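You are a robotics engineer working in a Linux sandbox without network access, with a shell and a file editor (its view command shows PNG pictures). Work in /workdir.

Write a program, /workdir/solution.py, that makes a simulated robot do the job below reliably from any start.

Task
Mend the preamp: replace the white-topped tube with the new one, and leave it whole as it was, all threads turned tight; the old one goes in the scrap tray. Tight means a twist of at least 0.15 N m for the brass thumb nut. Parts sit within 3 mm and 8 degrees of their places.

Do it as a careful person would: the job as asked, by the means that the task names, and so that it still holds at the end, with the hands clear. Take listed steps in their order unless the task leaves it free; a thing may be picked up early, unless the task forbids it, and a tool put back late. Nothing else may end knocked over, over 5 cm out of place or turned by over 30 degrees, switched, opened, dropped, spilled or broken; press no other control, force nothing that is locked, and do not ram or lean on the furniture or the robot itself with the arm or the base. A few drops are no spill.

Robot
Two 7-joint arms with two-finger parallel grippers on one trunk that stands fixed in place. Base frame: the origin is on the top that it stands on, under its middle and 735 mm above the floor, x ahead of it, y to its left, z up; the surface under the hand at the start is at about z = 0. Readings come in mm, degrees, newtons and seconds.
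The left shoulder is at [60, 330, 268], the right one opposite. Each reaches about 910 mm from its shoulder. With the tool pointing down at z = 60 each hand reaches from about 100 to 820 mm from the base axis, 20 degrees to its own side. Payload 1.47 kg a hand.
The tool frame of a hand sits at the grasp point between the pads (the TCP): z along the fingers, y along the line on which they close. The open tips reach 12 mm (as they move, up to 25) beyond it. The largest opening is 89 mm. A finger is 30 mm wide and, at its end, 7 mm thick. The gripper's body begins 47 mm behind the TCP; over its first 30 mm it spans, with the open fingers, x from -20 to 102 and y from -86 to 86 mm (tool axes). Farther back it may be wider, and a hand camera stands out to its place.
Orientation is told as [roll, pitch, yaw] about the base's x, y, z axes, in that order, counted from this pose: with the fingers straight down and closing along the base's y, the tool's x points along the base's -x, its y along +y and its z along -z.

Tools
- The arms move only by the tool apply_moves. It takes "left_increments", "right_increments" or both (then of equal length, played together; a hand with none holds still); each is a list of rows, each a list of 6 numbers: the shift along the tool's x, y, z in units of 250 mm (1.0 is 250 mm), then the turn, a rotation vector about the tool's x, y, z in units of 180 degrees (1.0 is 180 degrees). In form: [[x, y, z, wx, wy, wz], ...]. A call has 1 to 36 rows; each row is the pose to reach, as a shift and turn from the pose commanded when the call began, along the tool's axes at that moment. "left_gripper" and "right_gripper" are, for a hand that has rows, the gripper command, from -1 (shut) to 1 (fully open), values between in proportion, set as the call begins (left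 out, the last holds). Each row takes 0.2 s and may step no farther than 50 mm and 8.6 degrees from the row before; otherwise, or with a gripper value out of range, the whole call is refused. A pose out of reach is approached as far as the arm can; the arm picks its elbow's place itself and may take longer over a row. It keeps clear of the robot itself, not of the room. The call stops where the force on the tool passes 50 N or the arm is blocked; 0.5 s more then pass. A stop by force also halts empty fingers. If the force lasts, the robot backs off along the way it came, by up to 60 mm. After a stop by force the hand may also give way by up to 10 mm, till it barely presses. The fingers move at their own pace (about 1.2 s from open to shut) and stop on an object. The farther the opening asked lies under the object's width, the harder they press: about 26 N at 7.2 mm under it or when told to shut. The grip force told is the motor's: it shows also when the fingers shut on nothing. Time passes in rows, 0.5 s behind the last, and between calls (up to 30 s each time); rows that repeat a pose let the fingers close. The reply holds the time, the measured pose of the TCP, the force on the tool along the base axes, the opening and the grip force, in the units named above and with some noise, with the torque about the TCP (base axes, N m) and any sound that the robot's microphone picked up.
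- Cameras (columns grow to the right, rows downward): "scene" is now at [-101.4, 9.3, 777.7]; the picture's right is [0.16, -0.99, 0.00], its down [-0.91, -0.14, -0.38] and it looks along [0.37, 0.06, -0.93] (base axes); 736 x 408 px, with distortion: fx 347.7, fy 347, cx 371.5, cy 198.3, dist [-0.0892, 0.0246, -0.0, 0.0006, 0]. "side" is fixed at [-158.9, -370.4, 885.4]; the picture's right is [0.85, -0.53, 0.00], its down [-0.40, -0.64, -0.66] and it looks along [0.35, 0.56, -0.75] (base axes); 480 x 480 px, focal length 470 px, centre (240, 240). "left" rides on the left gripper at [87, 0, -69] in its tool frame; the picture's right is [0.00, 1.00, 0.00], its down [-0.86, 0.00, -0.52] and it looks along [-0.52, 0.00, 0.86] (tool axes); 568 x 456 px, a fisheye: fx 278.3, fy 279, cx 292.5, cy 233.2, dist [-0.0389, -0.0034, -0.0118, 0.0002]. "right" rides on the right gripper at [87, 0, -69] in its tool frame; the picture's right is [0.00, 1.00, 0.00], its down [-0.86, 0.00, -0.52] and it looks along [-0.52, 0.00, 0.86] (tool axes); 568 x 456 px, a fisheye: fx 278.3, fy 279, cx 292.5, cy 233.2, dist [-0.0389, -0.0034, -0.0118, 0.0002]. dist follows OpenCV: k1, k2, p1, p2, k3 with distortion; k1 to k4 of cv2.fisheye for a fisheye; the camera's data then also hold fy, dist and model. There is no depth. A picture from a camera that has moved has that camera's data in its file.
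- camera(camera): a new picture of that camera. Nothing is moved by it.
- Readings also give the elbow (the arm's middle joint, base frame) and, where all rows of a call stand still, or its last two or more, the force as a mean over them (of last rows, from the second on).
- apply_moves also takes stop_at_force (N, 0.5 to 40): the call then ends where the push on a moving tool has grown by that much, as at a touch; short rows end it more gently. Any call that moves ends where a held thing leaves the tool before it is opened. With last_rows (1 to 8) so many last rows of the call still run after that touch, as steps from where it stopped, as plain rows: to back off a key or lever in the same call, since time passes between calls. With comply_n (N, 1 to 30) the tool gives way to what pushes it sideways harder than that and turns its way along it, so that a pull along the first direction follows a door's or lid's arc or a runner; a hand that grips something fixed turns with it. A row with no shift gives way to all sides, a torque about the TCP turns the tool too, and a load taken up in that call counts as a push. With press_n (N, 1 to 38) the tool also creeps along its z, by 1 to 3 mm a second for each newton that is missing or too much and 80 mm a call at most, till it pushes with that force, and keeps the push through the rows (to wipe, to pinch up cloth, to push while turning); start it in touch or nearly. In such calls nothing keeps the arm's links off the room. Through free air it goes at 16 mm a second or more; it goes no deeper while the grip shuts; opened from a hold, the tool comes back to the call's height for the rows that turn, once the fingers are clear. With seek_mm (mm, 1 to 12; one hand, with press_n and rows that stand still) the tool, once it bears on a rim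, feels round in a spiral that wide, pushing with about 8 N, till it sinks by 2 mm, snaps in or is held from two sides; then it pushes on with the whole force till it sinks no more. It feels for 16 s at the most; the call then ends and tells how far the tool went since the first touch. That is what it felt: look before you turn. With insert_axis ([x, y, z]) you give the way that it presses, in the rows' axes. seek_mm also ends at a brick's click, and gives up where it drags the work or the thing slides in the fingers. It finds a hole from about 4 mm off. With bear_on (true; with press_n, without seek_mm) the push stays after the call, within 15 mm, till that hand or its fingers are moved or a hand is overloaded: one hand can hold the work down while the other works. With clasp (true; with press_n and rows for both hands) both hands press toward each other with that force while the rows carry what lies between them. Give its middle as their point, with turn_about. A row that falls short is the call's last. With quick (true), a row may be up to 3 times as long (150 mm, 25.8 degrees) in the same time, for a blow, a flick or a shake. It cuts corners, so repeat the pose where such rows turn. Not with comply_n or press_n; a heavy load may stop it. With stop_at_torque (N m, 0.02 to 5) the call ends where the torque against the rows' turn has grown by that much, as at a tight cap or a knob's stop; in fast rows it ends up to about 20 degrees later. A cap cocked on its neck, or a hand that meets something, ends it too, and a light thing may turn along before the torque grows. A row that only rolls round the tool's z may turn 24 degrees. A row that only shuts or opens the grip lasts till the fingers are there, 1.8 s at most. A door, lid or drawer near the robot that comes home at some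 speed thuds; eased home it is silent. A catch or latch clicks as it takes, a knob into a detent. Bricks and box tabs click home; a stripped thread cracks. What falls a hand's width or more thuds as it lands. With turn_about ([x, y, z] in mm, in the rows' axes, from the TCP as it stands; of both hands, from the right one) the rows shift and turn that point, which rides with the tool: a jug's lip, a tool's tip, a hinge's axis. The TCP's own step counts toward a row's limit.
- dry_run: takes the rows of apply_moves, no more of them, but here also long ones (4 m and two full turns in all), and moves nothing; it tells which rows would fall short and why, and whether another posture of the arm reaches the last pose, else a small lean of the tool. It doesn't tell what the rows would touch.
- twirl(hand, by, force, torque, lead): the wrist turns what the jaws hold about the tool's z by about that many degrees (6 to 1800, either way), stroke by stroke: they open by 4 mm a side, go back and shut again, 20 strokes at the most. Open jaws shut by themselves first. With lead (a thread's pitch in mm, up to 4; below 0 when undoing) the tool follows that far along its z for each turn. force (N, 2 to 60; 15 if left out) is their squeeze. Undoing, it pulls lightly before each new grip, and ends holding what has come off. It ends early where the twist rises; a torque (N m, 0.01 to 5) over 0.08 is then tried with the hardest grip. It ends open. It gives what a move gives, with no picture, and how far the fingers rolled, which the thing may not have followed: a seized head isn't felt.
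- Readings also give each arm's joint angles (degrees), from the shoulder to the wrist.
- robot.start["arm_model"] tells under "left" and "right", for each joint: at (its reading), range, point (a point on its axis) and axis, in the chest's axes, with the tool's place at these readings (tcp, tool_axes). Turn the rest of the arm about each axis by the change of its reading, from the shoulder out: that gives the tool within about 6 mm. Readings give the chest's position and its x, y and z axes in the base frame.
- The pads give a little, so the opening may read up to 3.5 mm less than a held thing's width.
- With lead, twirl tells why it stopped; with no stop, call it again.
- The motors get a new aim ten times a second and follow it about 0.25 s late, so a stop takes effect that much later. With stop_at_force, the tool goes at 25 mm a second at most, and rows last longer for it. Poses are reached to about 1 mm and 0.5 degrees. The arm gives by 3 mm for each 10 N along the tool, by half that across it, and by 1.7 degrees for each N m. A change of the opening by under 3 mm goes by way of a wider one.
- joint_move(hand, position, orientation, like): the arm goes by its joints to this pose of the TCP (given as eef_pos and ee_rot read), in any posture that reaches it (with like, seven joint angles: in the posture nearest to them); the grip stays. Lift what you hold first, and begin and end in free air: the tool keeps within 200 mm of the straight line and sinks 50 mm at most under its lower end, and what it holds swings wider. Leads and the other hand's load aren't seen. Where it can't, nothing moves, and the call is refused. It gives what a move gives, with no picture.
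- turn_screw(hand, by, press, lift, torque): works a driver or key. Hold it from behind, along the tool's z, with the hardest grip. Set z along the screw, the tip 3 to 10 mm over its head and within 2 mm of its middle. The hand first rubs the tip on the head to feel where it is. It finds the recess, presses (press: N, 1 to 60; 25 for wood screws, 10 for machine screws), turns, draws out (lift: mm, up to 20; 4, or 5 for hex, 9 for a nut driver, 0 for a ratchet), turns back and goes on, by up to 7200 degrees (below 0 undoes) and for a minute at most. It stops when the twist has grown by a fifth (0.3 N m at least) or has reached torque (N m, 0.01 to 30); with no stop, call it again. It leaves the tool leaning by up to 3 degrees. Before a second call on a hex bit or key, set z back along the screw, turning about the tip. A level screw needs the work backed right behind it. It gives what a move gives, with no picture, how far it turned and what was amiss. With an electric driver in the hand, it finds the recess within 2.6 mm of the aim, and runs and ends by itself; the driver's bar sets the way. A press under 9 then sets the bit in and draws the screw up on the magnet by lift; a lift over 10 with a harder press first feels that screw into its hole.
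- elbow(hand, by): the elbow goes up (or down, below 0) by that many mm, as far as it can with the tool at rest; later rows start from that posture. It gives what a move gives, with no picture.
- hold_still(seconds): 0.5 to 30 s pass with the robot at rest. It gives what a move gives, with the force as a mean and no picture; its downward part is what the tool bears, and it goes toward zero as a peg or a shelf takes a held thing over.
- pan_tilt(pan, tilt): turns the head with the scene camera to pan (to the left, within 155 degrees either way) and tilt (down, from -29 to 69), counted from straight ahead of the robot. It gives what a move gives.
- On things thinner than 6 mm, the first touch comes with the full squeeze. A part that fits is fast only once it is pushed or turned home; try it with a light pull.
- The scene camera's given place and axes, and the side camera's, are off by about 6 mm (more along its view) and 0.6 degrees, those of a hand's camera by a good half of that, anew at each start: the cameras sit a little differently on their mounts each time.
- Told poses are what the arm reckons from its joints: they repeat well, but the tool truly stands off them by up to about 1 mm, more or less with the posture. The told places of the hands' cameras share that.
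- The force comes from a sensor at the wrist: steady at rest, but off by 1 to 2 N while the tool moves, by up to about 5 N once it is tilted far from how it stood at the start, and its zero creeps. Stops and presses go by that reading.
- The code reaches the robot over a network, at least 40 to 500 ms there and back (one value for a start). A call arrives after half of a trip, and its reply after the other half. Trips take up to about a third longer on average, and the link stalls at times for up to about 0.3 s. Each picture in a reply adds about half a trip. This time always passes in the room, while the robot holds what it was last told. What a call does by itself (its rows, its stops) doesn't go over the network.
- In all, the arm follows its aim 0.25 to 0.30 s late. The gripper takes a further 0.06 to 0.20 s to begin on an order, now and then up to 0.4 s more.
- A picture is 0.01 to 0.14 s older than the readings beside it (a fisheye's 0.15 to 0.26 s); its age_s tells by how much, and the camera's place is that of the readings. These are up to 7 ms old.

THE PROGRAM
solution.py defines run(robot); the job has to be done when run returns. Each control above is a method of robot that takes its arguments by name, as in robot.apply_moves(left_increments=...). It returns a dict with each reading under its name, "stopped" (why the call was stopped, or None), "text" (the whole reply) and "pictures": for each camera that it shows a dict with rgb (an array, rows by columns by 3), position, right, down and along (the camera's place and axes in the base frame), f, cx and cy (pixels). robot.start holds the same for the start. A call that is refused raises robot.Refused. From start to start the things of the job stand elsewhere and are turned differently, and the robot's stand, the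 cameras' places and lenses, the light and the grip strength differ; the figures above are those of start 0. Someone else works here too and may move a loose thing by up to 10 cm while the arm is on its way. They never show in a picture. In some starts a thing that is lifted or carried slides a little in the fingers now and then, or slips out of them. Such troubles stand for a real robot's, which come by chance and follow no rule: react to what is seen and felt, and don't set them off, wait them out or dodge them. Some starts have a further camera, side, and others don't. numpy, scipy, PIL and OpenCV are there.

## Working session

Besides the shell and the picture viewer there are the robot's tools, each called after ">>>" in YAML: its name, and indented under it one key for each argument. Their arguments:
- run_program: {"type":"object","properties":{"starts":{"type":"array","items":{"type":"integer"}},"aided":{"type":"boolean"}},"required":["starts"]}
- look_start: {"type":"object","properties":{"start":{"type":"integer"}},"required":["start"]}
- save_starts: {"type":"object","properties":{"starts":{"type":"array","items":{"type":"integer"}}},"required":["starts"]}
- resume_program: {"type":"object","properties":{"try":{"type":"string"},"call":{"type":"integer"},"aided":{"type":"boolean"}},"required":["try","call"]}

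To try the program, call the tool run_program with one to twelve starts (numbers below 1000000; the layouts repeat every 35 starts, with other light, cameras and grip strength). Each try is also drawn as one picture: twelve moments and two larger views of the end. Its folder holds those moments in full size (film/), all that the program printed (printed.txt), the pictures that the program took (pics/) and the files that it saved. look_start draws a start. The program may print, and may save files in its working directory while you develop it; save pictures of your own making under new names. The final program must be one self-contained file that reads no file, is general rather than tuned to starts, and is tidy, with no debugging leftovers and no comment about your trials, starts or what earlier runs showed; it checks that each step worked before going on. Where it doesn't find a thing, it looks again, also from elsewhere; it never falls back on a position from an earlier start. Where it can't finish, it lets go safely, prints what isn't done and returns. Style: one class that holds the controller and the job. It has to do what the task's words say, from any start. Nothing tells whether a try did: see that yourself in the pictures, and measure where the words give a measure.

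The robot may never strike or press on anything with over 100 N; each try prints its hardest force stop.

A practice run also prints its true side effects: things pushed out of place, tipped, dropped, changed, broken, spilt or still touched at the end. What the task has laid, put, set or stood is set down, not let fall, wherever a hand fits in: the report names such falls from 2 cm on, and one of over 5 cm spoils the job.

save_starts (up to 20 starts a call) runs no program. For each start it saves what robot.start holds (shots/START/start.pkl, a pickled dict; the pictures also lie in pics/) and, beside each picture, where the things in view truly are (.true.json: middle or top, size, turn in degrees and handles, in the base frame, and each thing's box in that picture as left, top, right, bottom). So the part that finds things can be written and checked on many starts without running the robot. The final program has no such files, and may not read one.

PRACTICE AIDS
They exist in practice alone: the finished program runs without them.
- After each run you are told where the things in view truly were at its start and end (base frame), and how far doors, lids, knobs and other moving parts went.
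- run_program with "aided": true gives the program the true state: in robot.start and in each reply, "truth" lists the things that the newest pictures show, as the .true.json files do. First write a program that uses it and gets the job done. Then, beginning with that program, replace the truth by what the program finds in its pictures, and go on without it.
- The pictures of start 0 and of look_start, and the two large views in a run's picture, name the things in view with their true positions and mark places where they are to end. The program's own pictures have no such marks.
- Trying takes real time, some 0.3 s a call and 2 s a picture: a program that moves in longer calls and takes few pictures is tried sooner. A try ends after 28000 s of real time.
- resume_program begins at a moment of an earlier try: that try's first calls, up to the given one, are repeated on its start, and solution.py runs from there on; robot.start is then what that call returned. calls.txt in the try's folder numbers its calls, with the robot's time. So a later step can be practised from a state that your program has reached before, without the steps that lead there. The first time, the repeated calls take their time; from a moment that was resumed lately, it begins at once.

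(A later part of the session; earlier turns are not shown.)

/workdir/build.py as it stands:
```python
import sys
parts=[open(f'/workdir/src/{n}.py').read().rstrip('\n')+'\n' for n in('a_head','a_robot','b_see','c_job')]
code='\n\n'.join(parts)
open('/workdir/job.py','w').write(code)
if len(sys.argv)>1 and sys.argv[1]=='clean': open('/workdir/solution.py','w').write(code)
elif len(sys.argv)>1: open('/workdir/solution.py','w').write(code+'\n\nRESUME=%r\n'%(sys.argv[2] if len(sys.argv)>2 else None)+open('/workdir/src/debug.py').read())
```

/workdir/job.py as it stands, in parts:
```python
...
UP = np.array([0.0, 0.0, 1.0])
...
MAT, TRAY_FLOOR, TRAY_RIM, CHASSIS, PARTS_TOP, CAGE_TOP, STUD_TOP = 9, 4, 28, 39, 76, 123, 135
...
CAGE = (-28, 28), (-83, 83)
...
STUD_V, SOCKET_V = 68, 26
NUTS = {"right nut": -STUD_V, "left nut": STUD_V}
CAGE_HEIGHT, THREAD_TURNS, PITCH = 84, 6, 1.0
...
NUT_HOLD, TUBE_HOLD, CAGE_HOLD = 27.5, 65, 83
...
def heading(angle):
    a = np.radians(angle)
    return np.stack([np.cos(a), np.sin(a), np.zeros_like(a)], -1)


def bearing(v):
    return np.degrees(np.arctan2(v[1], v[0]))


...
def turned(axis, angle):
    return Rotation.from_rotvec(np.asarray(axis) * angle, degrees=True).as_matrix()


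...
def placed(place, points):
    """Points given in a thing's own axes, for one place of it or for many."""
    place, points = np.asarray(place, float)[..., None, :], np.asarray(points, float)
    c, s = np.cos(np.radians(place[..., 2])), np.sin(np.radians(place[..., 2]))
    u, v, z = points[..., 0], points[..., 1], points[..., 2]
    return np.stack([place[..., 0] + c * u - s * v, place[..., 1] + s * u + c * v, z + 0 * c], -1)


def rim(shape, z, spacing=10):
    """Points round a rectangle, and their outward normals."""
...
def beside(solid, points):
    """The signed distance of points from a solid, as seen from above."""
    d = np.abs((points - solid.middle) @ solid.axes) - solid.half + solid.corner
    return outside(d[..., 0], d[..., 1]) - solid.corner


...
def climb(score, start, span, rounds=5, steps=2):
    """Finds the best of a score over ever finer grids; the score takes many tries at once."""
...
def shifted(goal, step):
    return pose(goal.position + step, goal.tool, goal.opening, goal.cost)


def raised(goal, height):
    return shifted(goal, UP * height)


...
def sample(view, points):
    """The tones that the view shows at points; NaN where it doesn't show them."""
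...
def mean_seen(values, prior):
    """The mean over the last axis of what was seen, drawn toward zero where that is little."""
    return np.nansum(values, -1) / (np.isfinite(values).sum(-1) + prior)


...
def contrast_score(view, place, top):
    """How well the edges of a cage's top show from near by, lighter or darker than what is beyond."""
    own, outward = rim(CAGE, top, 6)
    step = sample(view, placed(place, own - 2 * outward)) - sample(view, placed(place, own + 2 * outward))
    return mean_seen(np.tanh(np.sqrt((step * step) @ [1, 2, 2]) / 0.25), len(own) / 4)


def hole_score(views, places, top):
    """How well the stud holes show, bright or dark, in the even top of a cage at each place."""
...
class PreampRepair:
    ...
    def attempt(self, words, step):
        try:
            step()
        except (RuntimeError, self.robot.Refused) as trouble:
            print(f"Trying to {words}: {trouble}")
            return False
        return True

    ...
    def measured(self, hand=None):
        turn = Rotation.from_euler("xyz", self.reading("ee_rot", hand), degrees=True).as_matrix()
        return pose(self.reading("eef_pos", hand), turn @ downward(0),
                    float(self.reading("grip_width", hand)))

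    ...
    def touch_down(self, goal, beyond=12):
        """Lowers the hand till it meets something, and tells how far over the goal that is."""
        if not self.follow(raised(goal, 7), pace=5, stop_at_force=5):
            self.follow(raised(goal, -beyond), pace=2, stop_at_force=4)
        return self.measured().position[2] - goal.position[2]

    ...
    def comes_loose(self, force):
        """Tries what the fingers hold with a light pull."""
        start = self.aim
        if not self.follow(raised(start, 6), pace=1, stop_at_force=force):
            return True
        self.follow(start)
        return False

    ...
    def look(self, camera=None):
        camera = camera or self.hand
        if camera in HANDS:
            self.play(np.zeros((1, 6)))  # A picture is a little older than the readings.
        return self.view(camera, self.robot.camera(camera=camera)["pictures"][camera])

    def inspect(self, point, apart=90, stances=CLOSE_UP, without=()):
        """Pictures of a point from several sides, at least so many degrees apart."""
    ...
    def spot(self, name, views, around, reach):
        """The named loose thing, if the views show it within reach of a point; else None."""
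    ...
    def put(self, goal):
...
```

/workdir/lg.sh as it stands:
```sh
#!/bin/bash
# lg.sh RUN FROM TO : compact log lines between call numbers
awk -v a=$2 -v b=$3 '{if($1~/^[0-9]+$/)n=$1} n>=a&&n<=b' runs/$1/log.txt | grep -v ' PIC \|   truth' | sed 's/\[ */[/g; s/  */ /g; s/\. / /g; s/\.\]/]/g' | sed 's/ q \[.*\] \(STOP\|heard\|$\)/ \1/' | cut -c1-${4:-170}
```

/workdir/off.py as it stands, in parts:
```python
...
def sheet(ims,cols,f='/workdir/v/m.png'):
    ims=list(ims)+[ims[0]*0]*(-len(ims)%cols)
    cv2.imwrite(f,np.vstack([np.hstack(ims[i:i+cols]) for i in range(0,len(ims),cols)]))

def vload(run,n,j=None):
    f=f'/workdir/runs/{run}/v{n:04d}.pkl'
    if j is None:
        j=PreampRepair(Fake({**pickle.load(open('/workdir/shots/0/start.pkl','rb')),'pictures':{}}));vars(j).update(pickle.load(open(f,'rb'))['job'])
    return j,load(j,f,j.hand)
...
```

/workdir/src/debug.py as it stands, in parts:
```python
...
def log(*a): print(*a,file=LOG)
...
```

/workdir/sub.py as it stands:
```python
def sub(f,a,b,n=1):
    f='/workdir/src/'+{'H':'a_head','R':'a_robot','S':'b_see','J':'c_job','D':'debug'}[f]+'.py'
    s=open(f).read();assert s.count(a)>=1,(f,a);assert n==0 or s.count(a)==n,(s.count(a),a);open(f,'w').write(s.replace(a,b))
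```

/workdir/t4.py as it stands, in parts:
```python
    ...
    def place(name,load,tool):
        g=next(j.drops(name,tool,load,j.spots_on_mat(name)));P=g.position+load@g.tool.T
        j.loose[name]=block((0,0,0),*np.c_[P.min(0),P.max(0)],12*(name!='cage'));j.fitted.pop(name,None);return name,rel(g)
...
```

```bash
cd /workdir; grep -oh 'heard.*' runs/038_start*/log.txt | sort | uniq -c; grep '^##\|^!!' runs/038_start27/log.txt | sed -n '8,24p'; n=$(grep '## put the cage back' runs/038_start27/log.txt | head -1 | sed 's/.*call \([0-9]*\).*/\1/'); ./lg.sh 038_start27 $((n+8)) $((n+110)) 150 | grep -v ' r 1 \[' 
```

```text
     12 heard: pop
     12 heard: snap
## fit the new tube after call 316 02:14:13 preamp [246.3 198.3   0. ]
## put the cage back after call 397 02:15:58 preamp [246.5 198.4   0. ]
!! the cage doesn't go over the tubes and its studs
## set the cage down after call 427 02:17:04 preamp [246.5 198.4   0. ]
!! the cage didn't meet the ground where it should
## draw back after call 430 02:17:10 preamp [246.5 198.4   0. ]
## set the cage down after call 433 02:17:15 preamp [246.5 198.4   0. ]
!! the cage didn't meet the ground where it should
## draw back after call 436 02:17:21 preamp [246.5 198.4   0. ]
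## set the cage down after call 439 02:17:25 preamp [246.5 198.4   0. ]
!! the cage didn't meet the ground where it should
## draw back after call 442 02:17:30 preamp [246.5 198.4   0. ]
## put the cage back after call 445 02:17:33 preamp [246.5 198.4   0. ]
!! the cage slipped out
## let go after call 448 02:17:36 preamp [246.5 198.4   0. ]
## draw back after call 449 02:17:37 preamp [246.5 198.4   0. ]
## put the cage back after call 453 02:17:41 preamp [246.5 198.4   0. ]
 = spot_cage {centre=[231.65, -4.8, 93.0] place=[231.65, -4.8, -0.08] score=1.21}
407 t781 r 1 {'gripper': 0.75} [221.7 13.2 197.6] [0 -0 -60] F [0.4 0 0.3] Mz 0.0 w 78.0 
408 t784 r 9 [231.4 -4.8 162.3] [0 -0 -90] F [0.3 -0.1 0.1] Mz 0.0 w 78.0 
 = climb [232.25, -5.55, -0.08] 0.75
411 t789 r 15 {'stop_at_force': 8} [231.8 -4.6 91.8] [-0 0 -90] F [0.4 0 0.3] Mz 0.0 w 78.0 
412 t791 r 1 {'gripper': -1.0} [231.6 -4.6 92 ] [-0 0 -90] F [0 -0.6 0.9] Mz -0.03 w 56.0 
413 t793 r 6 [231.8 -4.9 107.7] [-0 0 -90] F [0.3 -0.3 0 ] Mz 0.0 w 56.0 
414 t794 r 4 [231.6 -5.1 161.7] [0 -0 -90] F [0.4 -0.1 -1.3] Mz 0.0 w 56.0 
415 t796 r 4 [231.7 -4.6 211 ] [0 -0 -90] F [0.1 -0.1 -1.4] Mz -0.01 w 56.0 
417 t799 r 10 [246.3 198.7 241.3] [-0 0 -90] F [0.4 -0.2 -1.2] Mz 0.0 w 56.0 
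 = climb [248.1, 200.2, 0.04] 0.67
420 t802 r 2 [244.5 196.8 241.9] [-0 0 -90] F [0.4 0 -1.3] Mz 0.0 w 56.0 
421 t807 r 22 {'stop_at_force': 5} [245.3 197.7 137.3] [0 0 -90] F [1 2.6 -1.4] Mz 0.04 w 56.0 STOP stopped in row 22 (right hand): the force on the t
422 t825 r 10 {'press_n': 8, 'seek_mm': 4} [245.1 199.1 136 ] [0 -0 -90] F [7.4 -3.8 7.2] Mz 0.52 w 56.0 
423 t828 r 10 {'press_n': 1.5} [244.8 199.1 136 ] [0 -0 -90] F [8.5 -0.1 0.2] Mz 0.5 w 56.0 
424 t829 r 2 {'stop_at_force': 5} [244.8 199 135.9] [0 -0 -90] F [0.7 -0.4 0.9] Mz -0.01 w 56.0 STOP stopped in row 2 (right hand): the force on the t
425 t832 r 10 {'press_n': 8} [244.8 199.2 135.9] [0 -0 -90] F [-0.6 -4.1 7.3] Mz -0.02 w 56.0 
426 t834 r 10 {'press_n': 1.5} [244.8 199.1 136 ] [0 -0 -90] F [0.4 -0.7 -0.1] Mz -0.01 w 56.0 
427 t837 r 12 [245 197 241] [-0 0 -90] F [0.5 -0.2 -1.4] Mz 0.01 w 56.0 
!! the cage doesn't go over the tubes and its studs
## set the cage down after call 427 02:17:04 preamp [246.5 198.4 0 ]
429 t841 r 11 [230.6 -4.7 161.6] [-0 0 -90] F [0.2 -0.1 -1.2] Mz 0.0 w 56.0 
430 t844 r 13 {'stop_at_force': 5} [230.8 -4.4 106.4] [-0 -0 -90] F [0.3 0 0.2] Mz 0.0 w 56.0 STOP stopped in row 13 (right hand): the force on the to
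!! the cage didn't meet the ground where it should
## draw back after call 430 02:17:10 preamp [246.5 198.4 0 ]
432 t848 r 11 [359.3 -30.2 366.4] [0 0 -135] F [0.5 -0.1 -1.3] Mz 0.0 w 56.0 
433 t849 r J [360.5 -29.6 366 ] [0 0 -135] F [0.4 -0.1 -1.6] Mz 0.01 w 56.0 
## set the cage down after call 433 02:17:15 preamp [246.5 198.4 0 ]
435 t852 r 8 [229.5 -5.3 161.8] [-0 -0 -90] F [0.5 -0.2 -1.3] Mz 0.0 w 56.0 
436 t855 r 13 {'stop_at_force': 5} [230.5 -4.4 106.1] [0 -0 -90] F [0.3 -0.7 0.5] Mz -0.02 w 56.0 STOP stopped in row 13 (right hand): the force on th
!! the cage didn't meet the ground where it should
## draw back after call 436 02:17:21 preamp [246.5 198.4 0 ]
438 t858 r 11 [361.4 -30.3 366.3] [-0 -0 -135] F [0.5 0 -1.2] Mz 0.0 w 56.0 
439 t859 r J [359.8 -29.5 365.8] [-0 -0 -135] F [0.4 -0.1 -1.2] Mz 0.0 w 56.0 
## set the cage down after call 439 02:17:25 preamp [246.5 198.4 0 ]
441 t862 r 8 [232.6 -5.2 161.7] [0 0 -90] F [0.4 -0.1 -1.4] Mz 0.01 w 56.0 
442 t865 r 13 {'stop_at_force': 5} [232.1 -4 111.2] [0 0 -90] F [0.6 -0.2 -1.3] Mz -0.01 w 56.0 STOP stopped in row 13 (right hand): the force on the 
!! the cage didn't meet the ground where it should
## draw back after call 442 02:17:30 preamp [246.5 198.4 0 ]
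444 t868 r 10 [360.1 -30 366.1] [0 0 -135] F [0.7 0.1 -1.3] Mz 0.0 w 56.0 
445 t869 r J [360 -29.7 365.8] [0 0 -135] F [0.7 0.1 -1.3] Mz 0.0 w 56.0 
## put the cage back after call 445 02:17:33 preamp [246.5 198.4 0 ]
447 t874 r 17 [235.9 14.9 214.8] [-0 0 -68] F [0.6 -0.1 -0.3] Mz 0.01 w 18.0 STOP stopped in row 16 (right hand): the held thing left the tool; the co
448 t875 r 1 {'gripper': -0.66} [237 15.1 215.2] [-0 0 -68] F [0.5 0 0.3] Mz 0.0 w 14.8 
!! the cage slipped out
## let go after call 448 02:17:36 preamp [246.5 198.4 0 ]
449 t877 r 4 [236.2 15.4 260.8] [0 -0 -68] F [0.4 0 0.2] Mz 0.0 w 14.8 
## draw back after call 449 02:17:37 preamp [246.5 198.4 0 ]
451 t879 r 1 {'gripper': 1.0} [236.2 15.4 260.5] [0 -0 -68] F [0.5 -0.2 0.2] Mz 0.0 w 88.4 
452 t883 r 17 [360.3 -29.5 367.5] [0 0 -135] F [0.6 0 0.3] Mz 0.0 w 88.4 
453 t884 r J [360.2 -29.3 366.1] [0 0 -135] F [0.5 -0.1 0.3] Mz 0.01 w 88.4 
## put the cage back after call 453 02:17:41 preamp [246.5 198.4 0 ]
455 t889 r 17 [226.2 32.6 198.2] [-0 -0 -60] F [0.6 0.1 0.2] Mz 0.0 w 88.4 
459 t895 r 18 [256.1 15.2 198.8] [0 -0 180] F [0.9 0 0.6] Mz 0.0 w 88.4 
 = spot_cage None
 = spot_cage {centre=[242.28, -1.35, 93.0] place=[242.28, -1.35, 23.87] score=0.91}
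463 t903 r 1 {'gripper': 0.75} [255.8 14.9 198.1] [0 -0 180] F [0.6 0.1 0.2] Mz 0.0 w 77.6 
464 t908 r 18 [242.5 -1.5 161.5] [-0 -0 -66] F [0.5 0.1 0.1] Mz 0.0 w 77.6 
 = climb [242.88, -1.35, 23.87] 0.74
467 t912 r 14 {'stop_at_force': 8} [242.3 -1.8 91.6] [-0 -0 -66] F [0.6 0 0.3] Mz 0.0 w 77.6 
468 t915 r 1 {'gripper': -1.0} [242.4 -1.7 92 ] [0 -0 -66] F [1.2 -1.2 2.1] Mz -0.03 w 56.0 
469 t917 r 6 [242.9 -1.2 107.9] [0 -0 -66] F [0.7 0 -1.4] Mz 0.01 w 56.0 
470 t918 r 4 [241.8 -1.9 162.1] [0 -0 -66] F [0.7 -0.2 -1.5] Mz -0.01 w 56.0 
471 t920 r 4 [241.9 -1.2 211.6] [0 0 -66] F [0.4 0 -1.4] Mz -0.01 w 56.0 
473 t923 r 10 [247.3 198.3 241.4] [-0 0 -90] F [0.5 -0.2 -1.1] Mz 0.01 w 56.0 
 = climb [248.0, 198.55, 0.04] 0.56
476 t926 r 2 [246.5 197.9 240.9] [-0 0 -90] F [0.6 -0.2 -1.4] Mz 0.0 w 56.0 
477 t931 r 22 {'stop_at_force': 5} [245.8 197.4 134 ] [0 -0 -90] F [0.7 -0.1 -1.6] Mz 0.01 w 56.0 
478 t932 r 1 {'stop_at_force': 5} [245.7 197.8 128.7] [0 -0 -90] F [0.5 0 -1.6] Mz 0.01 w 56.0 
479 t934 r 6 {'stop_at_force': 4} [245.5 197.6 122.3] [0 -0 -90] F [0.6 0 -1.5] Mz 0.01 w 56.0 STOP stopped in row 6 (right hand): the force on the to
480 t936 r 10 {'press_n': 8} [246.2 198.6 121.7] [0 0 -90] F [-0.1 -2.6 6.8] Mz 0.07 w 56.0 
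481 t939 r 10 {'press_n': 1.5} [245.4 198 122 ] [0 0 -90] F [0.7 -1.8 2 ] Mz 0.05 w 56.0 
482 t941 r 4 [245.4 197.5 126.9] [0 -0 -90] F [0.6 0.1 -1.8] Mz 0.02 w 56.0 
483 t942 r 1 {'stop_at_force': 5} [245.2 197.3 128.7] [0 0 -90] F [0.8 0 -1.5] Mz 0.0 w 56.0 
484 t944 r 6 {'stop_at_force': 4} [245.5 197.6 121.7] [0 0 -90] F [0.5 -1.2 0.8] Mz 0.0 w 56.0 STOP stopped in row 6 (right hand): the force on the to
485 t947 r 10 {'press_n': 8} [245.6 198.4 121.9] [0 0 -90] F [-0.6 -3 7.8] Mz -0.13 w 56.0 
486 t950 r 10 {'press_n': 1.5} [245.6 197.9 121.9] [0 0 -90] F [0.7 -0.6 -0.1] Mz 0.0 w 56.0 
487 t951 r 1 {'gripper': 0.53} [245.6 197.8 120.7] [0 0 -90] F [0.6 -0.1 0.1] Mz 0.0 w 68.4 
488 t953 r 5 [246.2 197.9 190.9] [0 -0 -90] F [0.7 0 0 ] Mz -0.01 w 68.4 
490 t954 r 1 {'gripper': 1.0} [246.2 198 190.5] [0 -0 -90] F [0.5 0 0 ] Mz 0.0 w 88.8 
491 t956 r 6 [236.4 215.8 222.2] [0 -0 -60] F [0.5 -0.2 0 ] Mz 0.0 w 88.8 
495 t962 r 18 [267 198.2 223.2] [-0 -0 -180] F [0.4 -0.1 -0.1] Mz 0.01 w 88.8 
 = fit_place [246.28, 198.83, -0.16] 0.62
## tighten the right nut after call 497 02:18:46 preamp [246.3 198.8 -0.2]
499 t969 r 21 [340 -48.6 116.8] [0 0 90] F [0.6 0.1 0 ] Mz 0.0 w 88.8 
503 t976 r 21 [374.7 62 135.8] [0 -0 -150] F [0.5 -0.1 0 ] Mz 0.0 w 88.8 
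507 t983 r 22 [275.9 49.6 181.7] [0 0 -34] F [0.7 0 -0.1] Mz 0.0 w 88.8 
```

```bash
cd /workdir && for s in 1 26 28; do echo == $s; a=$(grep -n "'press_n': 22" runs/038_start$s/log.txt | head -1 | cut -d: -f2 | cut -d' ' -f1); ./lg.sh 038_start$s $((a-2)) $((a+6)) 190; grep truth runs/038_start$s/log.txt | sed -n '8,9p' | cut -c1-150; done
```

```text
== 1
344 t607 r 12 [195.4 124 204.3] [0 0 -52] F [0.1 -0.1 -0.2] Mz -0.02 w 27.2 
345 t612 r 19 {'stop_at_force': 5} [195.8 123.2 113.4] [0 0 -52] F [1.5 0.7 -2.4] Mz -0.01 w 26.9 STOP stopped in row 19 (right hand): the force on the tool changed by as much as was asked; 
346 t625 r 10 {'press_n': 22, 'seek_mm': 4} [196.8 120.2 105.3] [0 0 -52] F [0.5 0.5 -0.8] Mz -0.05 w 26.9 STOP stopped in row 10 (right hand): it sank and bears again, or is held from two s
347 t627 r 7 {'stop_at_force': 3} [196.8 120.2 105.3] [0 0 -52] F [0 0.3 -0.6] Mz -0.05 w 26.9 STOP stopped in row 3 (right hand): the force on the tool changed by as much as was asked; the 
348 t628 r 1 [196.9 120.2 105.3] [0 0 -52] F [0.1 0.5 -0.4] Mz -0.05 w 26.9 
349 t629 r 1 {'gripper': -0.13} [196.8 120.2 105.3] [0 0 -52] F [0.2 -0.1 -0.4] Mz -0.02 w 38.8 
350 t630 r 5 [196.6 119.6 175.1] [0 0 -52] F [0 -0.2 -0.5] Mz -0.02 w 38.8 
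352 t632 r 1 {'gripper': 1.0} [196.7 119.7 175.2] [0 0 -52] F [0.2 0.1 -0.3] Mz -0.02 w 88.7 
   truth [(tube cage, 175, -48, 51, -90, 0), (tube, 195, 176, 77, -90, 0), (tube, 195, 124, 78, -89, 1), (brass thu, 234, -8, 16, 123, 0), (brass thu,
   truth [(tube cage, 195, 151, 81, -90, 0), (tube, 196, 177, 77, -90, 0), (tube, 196, 124, 78, -89, 1), (brass thu, 234, -8, 16, 123, 0), (brass thu,
== 26
339 t616 r 20 [244.8 173.3 203.9] [-0 -0 -52] F [0.7 0.1 -0.5] Mz 0.02 w 26.9 
340 t620 r 19 {'stop_at_force': 5} [244.7 173.5 114.8] [0 0 -52] F [1 0.3 -2.5] Mz -0.01 w 26.9 STOP stopped in row 19 (right hand): the force on the tool changed by as much as was asked; th
341 t635 r 10 {'press_n': 22, 'seek_mm': 4} [246.2 171.7 109 ] [0 0 -53] F [0.2 0.1 -0.2] Mz -0.01 w 26.9 STOP stopped in row 10 (right hand): it sank and bears again, or is held from two si
342 t636 r 7 {'stop_at_force': 3} [246.2 171.7 109 ] [0 0 -53] F [0.2 0.3 -0.5] Mz -0.03 w 26.9 STOP stopped in row 3 (right hand): the force on the tool changed by as much as was asked; the
343 t637 r 1 [246.2 171.7 109 ] [0 0 -53] F [0.2 0.5 -0.1] Mz -0.02 w 26.9 
344 t638 r 1 {'gripper': -0.13} [246.2 171.7 108.9] [0 0 -53] F [0.5 -0.1 -0.2] Mz 0.0 w 38.7 
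345 t640 r 5 [246.2 171.5 179.3] [0 0 -53] F [0.5 0 -0.3] Mz 0.0 w 38.7 
346 t641 r J {'by': 200} [246.4 171.5 179.2] [0 0 -53] F [0.6 0.1 -0.4] Mz 0.01 w 38.7 
   truth [(tube cage, 230, -4, 51, -90, 0), (tube, 245, 226, 77, -90, 0), (tube, 245, 174, 78, -86, 1), (brass thu, 285, 42, 16, -90, 0), (brass thu, 
   truth [(tube cage, 245, 199, 81, -90, 0), (tube, 245, 226, 77, -90, 0), (tube, 245, 174, 78, -86, 1), (brass thu, 285, 42, 16, -90, 0), (brass thu,
== 28
352 t648 r 19 {'stop_at_force': 5} [246.1 174.8 112.9] [-0 -0 45] F [-0.2 1.4 2 ] Mz -0.01 w 26.9 
353 t649 r 5 {'stop_at_force': 4} [246.2 175 109.6] [-0 0 45] F [-0.1 1.6 -1 ] Mz -0.01 w 26.9 STOP stopped in row 4 (right hand): the force on the tool changed by as much as was asked; the 
354 t652 r 10 {'press_n': 22} [246.6 175.3 104.3] [-0 -0 45] F [-3.9 -10.4 22.4] Mz -0.01 w 26.9 heard: snap
355 t654 r 10 {'press_n': 1.5} [246.7 175 104.3] [0 -0 45] F [-0.1 0.1 0.4] Mz -0.01 w 26.9 
356 t656 r 7 {'stop_at_force': 3} [246.7 175.1 104.3] [0 -0 45] F [-0.1 -0.3 -0.1] Mz -0.01 w 26.9 STOP stopped in row 4 (right hand): the force on the tool changed by as much as was asked; 
357 t657 r 1 [246.7 175.1 104.3] [0 -0 45] F [0 0 0.1] Mz 0.0 w 26.9 
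358 t658 r 1 {'gripper': -0.13} [246.7 174.1 104.5] [0 -0 45] F [0.1 -0.2 0.3] Mz 0.0 w 38.9 
359 t660 r 5 [246.4 174.5 174.7] [0 -0 45] F [0.1 -0.2 0.1] Mz -0.01 w 38.9 
   truth [(tube cage, 230, -4, 51, -90, 0), (tube, 246, 227, 77, -90, 0), (tube, 246, 175, 77, -90, 0), (brass thu, 285, 41, 16, -45, 0), (brass thu, 
   truth [(tube cage, 245, 201, 81, -90, 0), (tube, 246, 227, 77, -90, 0), (tube, 246, 175, 77, -90, 0), (brass thu, 285, 41, 16, -45, 0), (brass thu,
```

```bash
cd /workdir && python3 - <<'E'
from off import *
ims=[]
for n in (419,475):
    j,v=vload('038_start27',n)
    print(v.hand.position,[t for t in v.truth if 'cage' in t['name']])
    ims.append(v.rgb[:,:,::-1])
sheet(ims,2)
E
```

```text
[246.4 198.5 241.5] [{'name': 'tube cage', 'centre': [246.0, 199.0, 185.0], 'size': [166.0, 56.0, 84.0], 'yaw': -90.0, 'tilt': 0, 'foot_top_z': [143.0, 227.0]}]
[247.4 198.  241.4] [{'name': 'tube cage', 'centre': [248.0, 200.0, 200.0], 'size': [166.0, 56.0, 84.0], 'yaw': -90.0, 'tilt': 0, 'foot_top_z': [158.0, 243.0]}]
```

View /workdir/v/m.png

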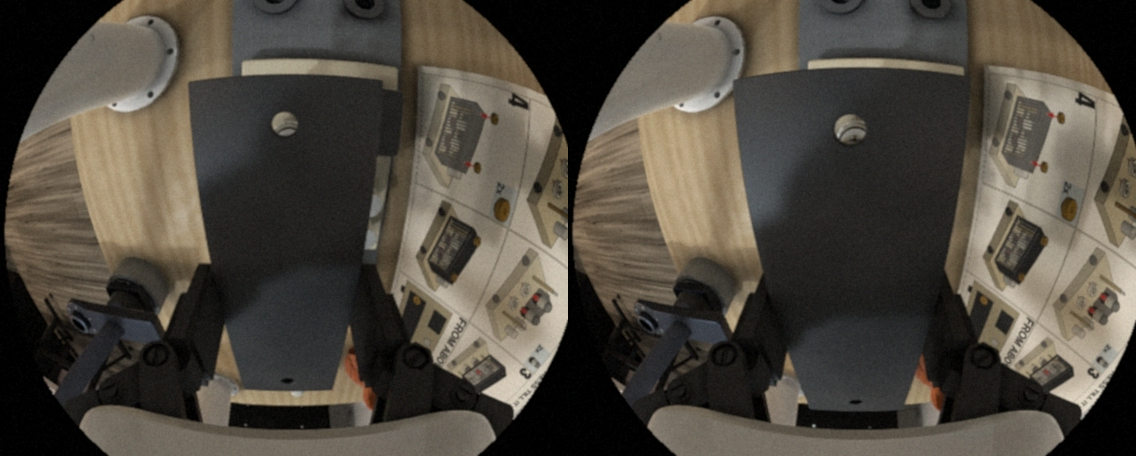

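```bash
cd /workdir && python3 - <<'E'
from sub import sub
sub('S','''def contrast_score(view, place, top):
    """How well the edges of a cage's top show from near by, lighter or darker than what is beyond."""
    own, outward = rim(CAGE, top, 6)
    step = sample(view, placed(place, own - 2 * outward)) - sample(view, placed(place, own + 2 * outward))
    return mean_seen(np.tanh(np.sqrt((step * step) @ [1, 2, 2]) / 0.25), len(own) / 4)


''','')
sub('S','''def preamp_score(''','''def fit_cage_top(view, place, top, span):
    """The middle of a cage's top within a span of the given one, seen from right above, and its score."""
    own, outward = rim(CAGE, 0, 6)
    holes = np.array([[0, STUD_V, 0], [0, -STUD_V, 0]])[:, None]
    ring = heading(np.arange(0, 360, 30.0))
    inner = np.vstack([own - 1.5 * outward, *(holes + 4.4 * ring)]) @ turned(UP, place[2]).T
    outer = np.vstack([own + 1.5 * outward, *(holes + 2 * ring)]) @ turned(UP, place[2]).T

    def score(middles):
        step = sample(view, middles[:, None] + inner) - sample(view, middles[:, None] + outer)
        return mean_seen(np.tanh(np.sqrt((step * step) @ [1, 2, 2]) / 0.25), len(own) / 4)

    return climb(score, np.r_[place[:2], top], span, 4, 8)


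def preamp_score(''')
E
python3 build.py; cat > t19.py <<'E'
from off import *
for run in sorted(glob.glob('runs/03[68]_start*')):
    L=open(run+'/log.txt').read().split('\n')
    for i,l in enumerate(L):
        if ' PIC ' in l and (' w 56.' in L[i-1] or ' w 55.' in L[i-1] or ' w 77.' in L[i-1] or ' w 78.' in L[i-1]):
            j,v=vload(run[5:],int(l.split()[0]))
            T=[t for t in v.truth if 'cage' in t['name']][0];c=np.array(T['centre'])+[0,0,42]
            t0=time.time()
            if j.held: m,s=fit_cage_top(v,(*v.hand.position[:2],j.preamp[2]),v.hand.position[2]+1-11,(3,10,14));nom=v.hand.position+[0,0,1]
            else: 
                C=j.loose['cage'];nom=np.r_[C.middle[:2],C.top];m,s=fit_cage_top(v,(*C.middle[:2],bearing(C.axes[:,0])),C.top,(6,30,0))
            print(run[5:],l.split()[0],'held' if j.held else 'rest','err',(m-c).round(1),'moved',(m-nom).round(1),round(s,2),f'{time.time()-t0:.1f}s')
E
python3 t19.py
```

```text
036_start0 397 rest err [ 0.3 -1.2  0. ] moved [0.8 0.5 0. ] 0.71 0.0s
036_start0 406 held err [-0.4  0.2 -0.2] moved [ 0.4  2.2 -0.9] 0.65 0.3s
036_start1 385 rest err [-0.2 -0.   0. ] moved [0.6 0.5 0. ] 0.71 0.0s
036_start1 403 rest err [-0.1 -0.   0. ] moved [0.9 0.5 0. ] 0.71 0.0s
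036_start1 421 rest err [-0.1  0.3  0. ] moved [0.8 0.9 0. ] 0.72 0.0s
036_start1 439 rest err [-0.2  0.1  0. ] moved [0.6 0.5 0. ] 0.71 0.0s
036_start11 431 rest err [-0.3  0.5  0. ] moved [0.6 0.5 0. ] 0.72 0.0s
036_start11 440 held err [-0.4  1.5  2.5] moved [-0.4  1.4  2.1] 0.64 0.4s
036_start13 407 rest err [-0.4 -0.   0. ] moved [0.2 0.9 0. ] 0.71 0.0s
036_start13 416 held err [0.6 0.9 1.2] moved [1.  2.  0.6] 0.66 0.3s
036_start23 366 rest err [-0.5  1.3  0. ] moved [0.4 0.5 0. ] 0.7 0.0s
036_start23 375 held err [0.7 2.2 1.6] moved [1.  1.7 1.5] 0.66 0.3s
036_start3 400 rest err [-0.1 -0.3  0. ] moved [0.8 0.  0. ] 0.72 0.0s
036_start3 409 held err [-1.2  1.4  1.8] moved [-0.7  1.1 -3.8] 0.63 0.3s
036_start3 445 rest err [ 0.5 -0.4  0. ] moved [ 0.6 -0.5  0. ] 0.7 0.0s
036_start3 454 held err [-0.5  1.5  1.8] moved [0.  1.7 1. ] 0.63 0.3s
036_start5 413 rest err [ 1.3 -0.6  0. ] moved [1.4 0.  0. ] 0.75 0.0s
036_start5 422 held err [0.7 1.5 1.9] moved [0.8 1.6 1.9] 0.66 0.3s
036_start8 369 rest err [-0.2  0.6  0. ] moved [0.4 0.9 0. ] 0.73 0.0s
036_start8 378 held err [-1.2  0.2 -1.5] moved [-0.7  1.2 -1.4] 0.65 0.3s
036_start9 389 rest err [-1.   1.1  0. ] moved [0.3 0.9 0. ] 0.71 0.0s
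036_start9 398 held err [0.9 3.  5.8] moved [1.2 2.7 5.4] 0.64 0.3s
038_start0 396 rest err [-0.8 -1.3  0. ] moved [0.7 0.5 0. ] 0.71 0.0s
038_start0 405 held err [-0.3  0.2 -1.6] moved [ 0.   1.2 -2.2] 0.65 0.4s
038_start1 407 rest err [0.6 0.3 0. ] moved [0.9 0.5 0. ] 0.71 0.0s
038_start1 416 held err [0.8 1.1 3.8] moved [0.5 1.2 3.2] 0.66 0.4s
038_start14 378 rest err [-1.1  0.3  0. ] moved [0. 0. 0.] 0.75 0.0s
038_start14 387 held err [-1.2  1.6 -1.4] moved [-0.5  1.6 -2.2] 0.66 0.3s
038_start15 384 rest err [ 0.7 -1.1  0. ] moved [0.9 0.  0. ] 0.74 0.0s
038_start15 393 held err [2.1 0.9 6.7] moved [1.5 1.6 6.7] 0.65 0.4s
038_start17 428 rest err [-0.6  0.5  0. ] moved [0.9 0.  0. ] 0.74 0.0s
038_start17 437 held err [-1.8  2.2  2.9] moved [-1.   2.   3.4] 0.64 0.4s
038_start20 385 rest err [-0.3  1.3  0. ] moved [0.1 0.9 0. ] 0.76 0.0s
038_start20 394 held err [-0.2 -1.   0.3] moved [-0.6 -1.6  0.4] 0.63 0.3s
038_start21 423 rest err [ 0.8 -0.6  0. ] moved [0.8 0.5 0. ] 0.73 0.0s
038_start21 432 held err [0.5 0.4 3.1] moved [0.7 1.7 2.8] 0.66 0.3s
038_start24 447 rest err [ 0.3 -0.5  0. ] moved [0.4 0.9 0. ] 0.71 0.0s
038_start24 456 held err [ 0.2  0.1 -1.8] moved [ 0.1  1.2 -1.8] 0.66 0.3s
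038_start25 370 rest err [-0.9 -0.2  0. ] moved [0.2 0.5 0. ] 0.73 0.0s
038_start25 379 held err [0.7 2.1 5.9] moved [0.4 2.5 5. ] 0.64 0.3s
038_start26 403 rest err [0.7 0.1 0. ] moved [0.7 0.5 0. ] 0.72 0.0s
038_start26 412 held err [0.1 1.9 1.3] moved [-0.1  2.2 -2.7] 0.63 0.4s
038_start27 410 rest err [ 0.8 -0.3  0. ] moved [1.1 0.5 0. ] 0.73 0.0s
038_start27 419 held err [ 1.3 -0.5 -1.6] moved [  0.9   0.  -17.1] 0.68 0.4s
038_start27 466 rest err [ 0.9 -0.9  0. ] moved [0.7 0.5 0. ] 0.71 0.0s
038_start27 475 held err [ 0.1 -0.4  0.1] moved [ 0.7  1.6 -0.3] 0.67 0.4s
038_start28 389 rest err [ 0.8 -1.1  0. ] moved [ 0.8 -0.5  0. ] 0.74 0.0s
038_start28 398 held err [0.2 1.4 2.7] moved [0.3 1.6 2.6] 0.66 0.4s
```

```bash
cd /workdir && python3 - <<'E'
from sub import sub
sub('S','''    own, outward = rim(CAGE, 0, 6)
    holes = np.array([[0, STUD_V, 0], [0, -STUD_V, 0]])[:, None]
    ring = heading(np.arange(0, 360, 30.0))
    inner = np.vstack([own - 1.5 * outward, *(holes + 4.4 * ring)]) @ turned(UP, place[2]).T
    outer = np.vstack([own + 1.5 * outward, *(holes + 2 * ring)]) @ turned(UP, place[2]).T

    def score(middles):
        step = sample(view, middles[:, None] + inner) - sample(view, middles[:, None] + outer)
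        return mean_seen(np.tanh(np.sqrt((step * step) @ [1, 2, 2]) / 0.25), len(own) / 4)

    return climb(score, np.r_[place[:2], top], span, 4, 8)
''','''    (own, outward), ring = rim(CAGE, 0, 6), heading(np.arange(0, 360, 30.0))
    edges = np.vstack([own] + [(0, v, 0) + HOLE_RADIUS * ring for v in NUTS.values()]) @ turned(UP, place[2]).T
    normals = np.vstack([outward, ring, ring]) @ turned(UP, place[2]).T

    def score(gap, middles):
        inner, outer = (sample(view, middles[:, None] + edges + way * normals) for way in (-gap, gap))
        return mean_seen(np.tanh(np.sqrt((inner - outer) ** 2 @ [1, 2, 2]) / 0.4), len(own) / 4)

    middle, _ = climb(partial(score, 1.5), np.r_[place[:2], top], span, 2, 8)
    return climb(partial(score, 0.5), middle, np.minimum(span, (2, 3, 7)), 3, 7)
''')
sub('H','CAGE_HEIGHT, THREAD_TURNS, PITCH = 84, 6, 1.0','CAGE_HEIGHT, HOLE_RADIUS, THREAD_TURNS, PITCH = 84, 3.3, 6, 1.0')
E
python3 build.py; python3 t19.py | awk '{$1=substr($1,1,3) substr($1,10)}1'
```

```text
0360 397 rest err [-0.3 -2.3 0. ] moved [ 0.2 -0.6 0. ] 0.45 0.0s
0360 406 held err [-0.8 -0.2 0.1] moved [ 0. 1.8 -0.6] 0.54 0.4s
0361 385 rest err [-0.4 -0.7 0. ] moved [ 0.3 -0.2 0. ] 0.44 0.0s
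0361 403 rest err [-0.4 -0.4 0. ] moved [0.7 0.1 0. ] 0.43 0.0s
0361 421 rest err [-0.2 -0.4 0. ] moved [0.7 0.2 0. ] 0.45 0.0s
0361 439 rest err [-0.5 -0.8 0. ] moved [ 0.3 -0.4 0. ] 0.43 0.0s
03611 431 rest err [-0.3 -0.6 0. ] moved [ 0.5 -0.6 0. ] 0.5 0.0s
03611 440 held err [-0.3 0.4 1.4] moved [-0.3 0.3 1. ] 0.54 0.4s
03613 407 rest err [-0.5 -1.9 0. ] moved [ 0.1 -1. 0. ] 0.45 0.0s
03613 416 held err [-0.5 -0.1 1.3] moved [-0.1 1. 0.8] 0.56 0.3s
03623 366 rest err [-0.5 -1.6 0. ] moved [ 0.4 -2.5 0. ] 0.41 0.0s
03623 375 held err [-0. 1.2 1.2] moved [0.3 0.7 1.1] 0.53 0.4s
0363 400 rest err [-0.2 0.2 0. ] moved [0.6 0.4 0. ] 0.41 0.0s
0363 409 held err [-0.2 0.4 1.1] moved [ 0.3 0.1 -4.5] 0.51 0.4s
0363 445 rest err [ 0.4 -1.3 0. ] moved [ 0.4 -1.4 0. ] 0.41 0.0s
0363 454 held err [0. 0.2 1.7] moved [0.5 0.4 0.9] 0.49 0.3s
0365 413 rest err [ 0.6 -0.8 0. ] moved [ 0.7 -0.2 0. ] 0.54 0.0s
0365 422 held err [0.1 0.6 0.1] moved [0.2 0.7 0.1] 0.57 0.3s
0368 369 rest err [-0.4 0.2 0. ] moved [0.2 0.6 0. ] 0.5 0.0s
0368 378 held err [-1.1 -0.2 0.7] moved [-0.6 0.9 0.8] 0.56 0.3s
0369 389 rest err [-0.9 -0.9 0. ] moved [ 0.4 -1.1 0. ] 0.42 0.0s
0369 398 held err [-0.8 1.3 0.8] moved [-0.5 1. 0.4] 0.52 0.4s
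0380 396 rest err [-0.7 -3. 0. ] moved [ 0.8 -1.3 0. ] 0.46 0.0s
0380 405 held err [0.2 0.3 0.3] moved [ 0.5 1.3 -0.4] 0.55 0.4s
0381 407 rest err [ 0.2 -0.3 0. ] moved [ 0.5 -0.1 0. ] 0.43 0.0s
0381 416 held err [ 0.4 -0. 2. ] moved [0.1 0.2 1.4] 0.5 0.4s
03814 378 rest err [-0.8 1.1 0. ] moved [0.2 0.7 0. ] 0.49 0.0s
03814 387 held err [-1.1 0.6 1.1] moved [-0.4 0.6 0.2] 0.61 0.4s
03815 384 rest err [ 0. -1.1 0. ] moved [0.3 0. 0. ] 0.51 0.0s
03815 393 held err [ 0.4 -0.1 1.4] moved [-0.2 0.6 1.4] 0.59 0.4s
03817 428 rest err [-0.8 0.4 0. ] moved [ 0.8 -0.1 0. ] 0.48 0.0s
03817 437 held err [-1.7 0.7 0.8] moved [-0.9 0.5 1.2] 0.48 0.4s
03820 385 rest err [0. 0.2 0. ] moved [ 0.4 -0.1 0. ] 0.53 0.0s
03820 394 held err [0.7 0. 1.2] moved [ 0.3 -0.6 1.2] 0.57 0.4s
03821 423 rest err [ 0.5 -2.5 0. ] moved [ 0.5 -1.4 0. ] 0.47 0.0s
03821 432 held err [ 0.9 -0.6 1.7] moved [1.1 0.7 1.4] 0.59 0.4s
03824 447 rest err [ 0.3 -2.5 0. ] moved [ 0.4 -1.1 0. ] 0.41 0.0s
03824 456 held err [-0. -0.7 0.9] moved [-0.1 0.5 0.9] 0.54 0.4s
03825 370 rest err [-0.9 -0.4 0. ] moved [0.2 0.2 0. ] 0.49 0.0s
03825 379 held err [-0.1 0.1 1.2] moved [-0.4 0.5 0.2] 0.54 0.4s
03826 403 rest err [ 0.5 -0.8 0. ] moved [ 0.5 -0.4 0. ] 0.48 0.0s
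03826 412 held err [ 0.6 0.7 -0.1] moved [ 0.4 1. -4.1] 0.52 0.4s
03827 410 rest err [ 0.3 -0.4 0. ] moved [0.6 0.4 0. ] 0.48 0.0s
03827 419 held err [ 1.2 -0.4 1. ] moved [ 0.8 0.1 -14.5] 0.6 0.4s
03827 466 rest err [ 0.5 -0.7 0. ] moved [0.2 0.6 0. ] 0.46 0.0s
03827 475 held err [ 0.2 -1. 1.8] moved [0.8 1. 1.4] 0.59 0.4s
03828 389 rest err [ 0.4 -0.3 0. ] moved [0.5 0.3 0. ] 0.54 0.0s
03828 398 held err [0. 0.3 0.3] moved [0.1 0.5 0.2] 0.56 0.4s
```

```bash
cd /workdir && python3 - <<'E'
from sub import sub
sub('S','''def fit_cage_top(view, place, top, span):
    """The middle of a cage's top within a span of the given one, seen from right above, and its score."""''','''def fit_cage_top(view, middle, turn, span):
    """The middle of a cage's top within a span of the given one, seen from right above, and its score."""''')
sub('S','turned(UP, place[2]).T\n    normals = np.vstack([outward, ring, ring]) @ turned(UP, place[2]).T','turned(UP, turn).T\n    normals = np.vstack([outward, ring, ring]) @ turned(UP, turn).T')
sub('S','''    middle, _ = climb(partial(score, 1.5), np.r_[place[:2], top], span, 2, 8)
    return climb(partial(score, 0.5), middle, np.minimum(span, (2, 3, 7)), 3, 7)
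''','''    middle, value = climb(partial(score, 1.5), middle, span, 2, 8)
    return climb(partial(score, 0.5), middle, np.minimum(span, (2, 3, 7)), 3, 7)[0], value
''')
sub('J','''            best, score = climb(partial(contrast_score, self.look(), top=top), place, (6, 30, 0), 3, 10)
            if score < 0.5 or np.linalg.norm(best - place) > 5:
''','''            middle, score = fit_cage_top(self.look(), (*place[:2], top), place[2], (8, 24, 0))
            if score < 0.42 or np.linalg.norm(middle[:2] - place[:2]) > 6:
''')
sub('J','''            hand, view = self.measured(), self.look()
            top = hand.position[2] - CAGE_HOLD + CAGE_HEIGHT
            place, score = climb(lambda places: hole_score([view], places, top),
                                 (*hand.position[:2], self.preamp[2]), (2, 10, 0), 3, 10)
            if score > 0.2:
                goal = shifted(goal, np.r_[hand.position[:2] - place[:2], 0])
''','''            view, gripped = self.look(), self.measured().position + UP * (CAGE_HEIGHT - CAGE_HOLD)
            middle, score = fit_cage_top(view, gripped - UP * 10, self.preamp[2], (3, 10, 14))
            if score > 0.42:  # It may have slid in the fingers.
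                goal = shifted(goal, gripped - middle)
''')
sub('J','''        for _ in range(3):
            if self.held:
                self.attempt(f"set the {self.held.name} down", self.set_aside)
            if self.hand and not self.held:
                self.attempt("let go", self.release)
            if not self.hand or self.attempt("draw back", self.withdraw) and not self.held:
                return
''','''        for way in (self.set_aside, self.set_aside, lambda: self.put(raised(self.aim, -self.aim.position[2]))):
            if self.held:
                self.attempt(f"set the {self.held.name} down", way)
        for _ in range(3 if self.hand else 0):
            self.attempt("let go", self.release)
            if self.attempt("draw back", self.withdraw):
                break
''')
sub('J','''    def put(self, goal):
        name = self.held.name
        if not -11 < self.touch_down(goal) < 14:
            raise RuntimeError(f"the {name} didn't meet the ground where it should")
''','''    def put(self, goal, leeway=np.inf):
        """Lowers what the hand holds till it bears, at most leeway over the goal, and lets go of it."""
        name = self.held.name
        if self.touch_down(goal) > leeway:
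            raise RuntimeError(f"the {name} met something on its way down")
''')
sub('J','''        self.put(goal)
        tube = self.spot(name, self.inspect(self.last_seen[name], 120, without=[name, "tray"]),
                         self.last_seen[name], 110)
        if tube and beside(self.loose["tray"], tube.centre) > -5:
''','''        del self.loose["tray"]  # Should the tube meet the rim, it is to wait on the mat.
        self.put(goal, TRAY_RIM - TRAY_FLOOR - 4)
        self.loose["tray"], point = tray.solid, self.last_seen[name]
        tube = self.spot(name, self.inspect(point, 120, without=[name, "tray"]), point, 110)
        if tube and beside(tray.solid, tube.centre) > -5:
''')
sub('J','''        if self.measured().position[2] > seat[2] + (8 if "snap" in self.sounds else 2) or self.comes_loose(3):
''','''        if not ("snap" in self.sounds or self.measured().position[2] < seat[2] + 2) or self.comes_loose(3):
''')
E
python3 build.py; cat > t19.py <<'E'
from off import *
for run in sorted(glob.glob('runs/03[68]_start[12]?')):
    L=open(run+'/log.txt').read().split('\n')
    for i,l in enumerate(L):
        if ' PIC ' in l and (' w 56.' in L[i-1] or ' w 55.' in L[i-1] or ' w 77.' in L[i-1] or ' w 78.' in L[i-1]):
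            j,v=vload(run[5:],int(l.split()[0]))
            if j.held: m,s=fit_cage_top(v,v.hand.position-UP*9,j.preamp[2],(3,10,14));print('   held',round(s,2))
            else: 
                C=j.loose['cage'];nom=np.r_[C.middle[:2],C.top];out=[]
                for d in ([0,0,0],[0,15,0],[0,-50,0],[0,70,0],[20,0,0],[-20,0,0],[-50,20,0],[56,0,0]):
                    m,s=fit_cage_top(v,nom+d,bearing(C.axes[:,0]),(8,24,0));out.append((round(float(np.linalg.norm(m-nom-d))),round(float(s),2)))
                print(run[5:],out,end='')
E
python3 t19.py
```

```text
036_start11 [(1, 0.65), (16, 0.65), (17, 0.48), (1, 0.38), (13, 0.26), (22, 0.2), (23, 0.31), (13, 0.46)]   held 0.59
036_start13 [(1, 0.62), (16, 0.62), (5, 0.46), (13, 0.38), (11, 0.25), (11, 0.21), (24, 0.31), (11, 0.46)]   held 0.62
036_start23 [(3, 0.6), (17, 0.6), (9, 0.45), (2, 0.38), (13, 0.28), (6, 0.19), (11, 0.34), (13, 0.44)]   held 0.61
038_start14 [(1, 0.67), (14, 0.67), (2, 0.48), (20, 0.37), (11, 0.26), (5, 0.21), (26, 0.31), (11, 0.44)]   held 0.63
038_start15 [(0, 0.66), (15, 0.66), (26, 0.51), (7, 0.38), (10, 0.24), (5, 0.22), (26, 0.32), (9, 0.46)]   held 0.61
038_start17 [(1, 0.66), (15, 0.66), (9, 0.47), (3, 0.39), (13, 0.27), (10, 0.2), (24, 0.3), (13, 0.48)]   held 0.58
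038_start20 [(0, 0.67), (15, 0.67), (2, 0.47), (2, 0.38), (15, 0.27), (10, 0.21), (24, 0.3), (13, 0.41)]   held 0.59
038_start21 [(1, 0.64), (16, 0.64), (13, 0.49), (3, 0.39), (14, 0.26), (5, 0.2), (24, 0.31), (12, 0.44)]   held 0.63
038_start24 [(1, 0.61), (16, 0.61), (4, 0.46), (18, 0.37), (11, 0.24), (15, 0.23), (30, 0.34), (11, 0.43)]   held 0.61
038_start25 [(0, 0.65), (15, 0.65), (4, 0.51), (3, 0.38), (16, 0.31), (10, 0.22), (36, 0.31), (12, 0.48)]   held 0.57
038_start26 [(1, 0.64), (15, 0.64), (5, 0.48), (7, 0.37), (17, 0.29), (5, 0.2), (21, 0.31), (14, 0.46)]   held 0.57
038_start27 [(1, 0.66), (15, 0.66), (3, 0.49), (7, 0.42), (2, 0.28), (5, 0.23), (25, 0.3), (9, 0.48)]   held 0.64
038_start27 [(1, 0.63), (14, 0.63), (27, 0.45), (7, 0.24), (27, 0.46), (14, 0.28), (34, 0.35), (13, 0.47)]   held 0.62
038_start28 [(1, 0.67), (15, 0.67), (2, 0.5), (2, 0.4), (14, 0.29), (5, 0.23), (22, 0.3), (13, 0.49)]   held 0.62
```

```bash
cd /workdir && python3 - <<'E'
from sub import sub
sub('J','if score < 0.42 or np.linalg.norm(middle','if score < 0.5 or np.linalg.norm(middle')
sub('D',"for _n in('climb',","for _n in('fit_cage_top','climb',")
E
python3 build.py dev
```

```text
(no output)
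```

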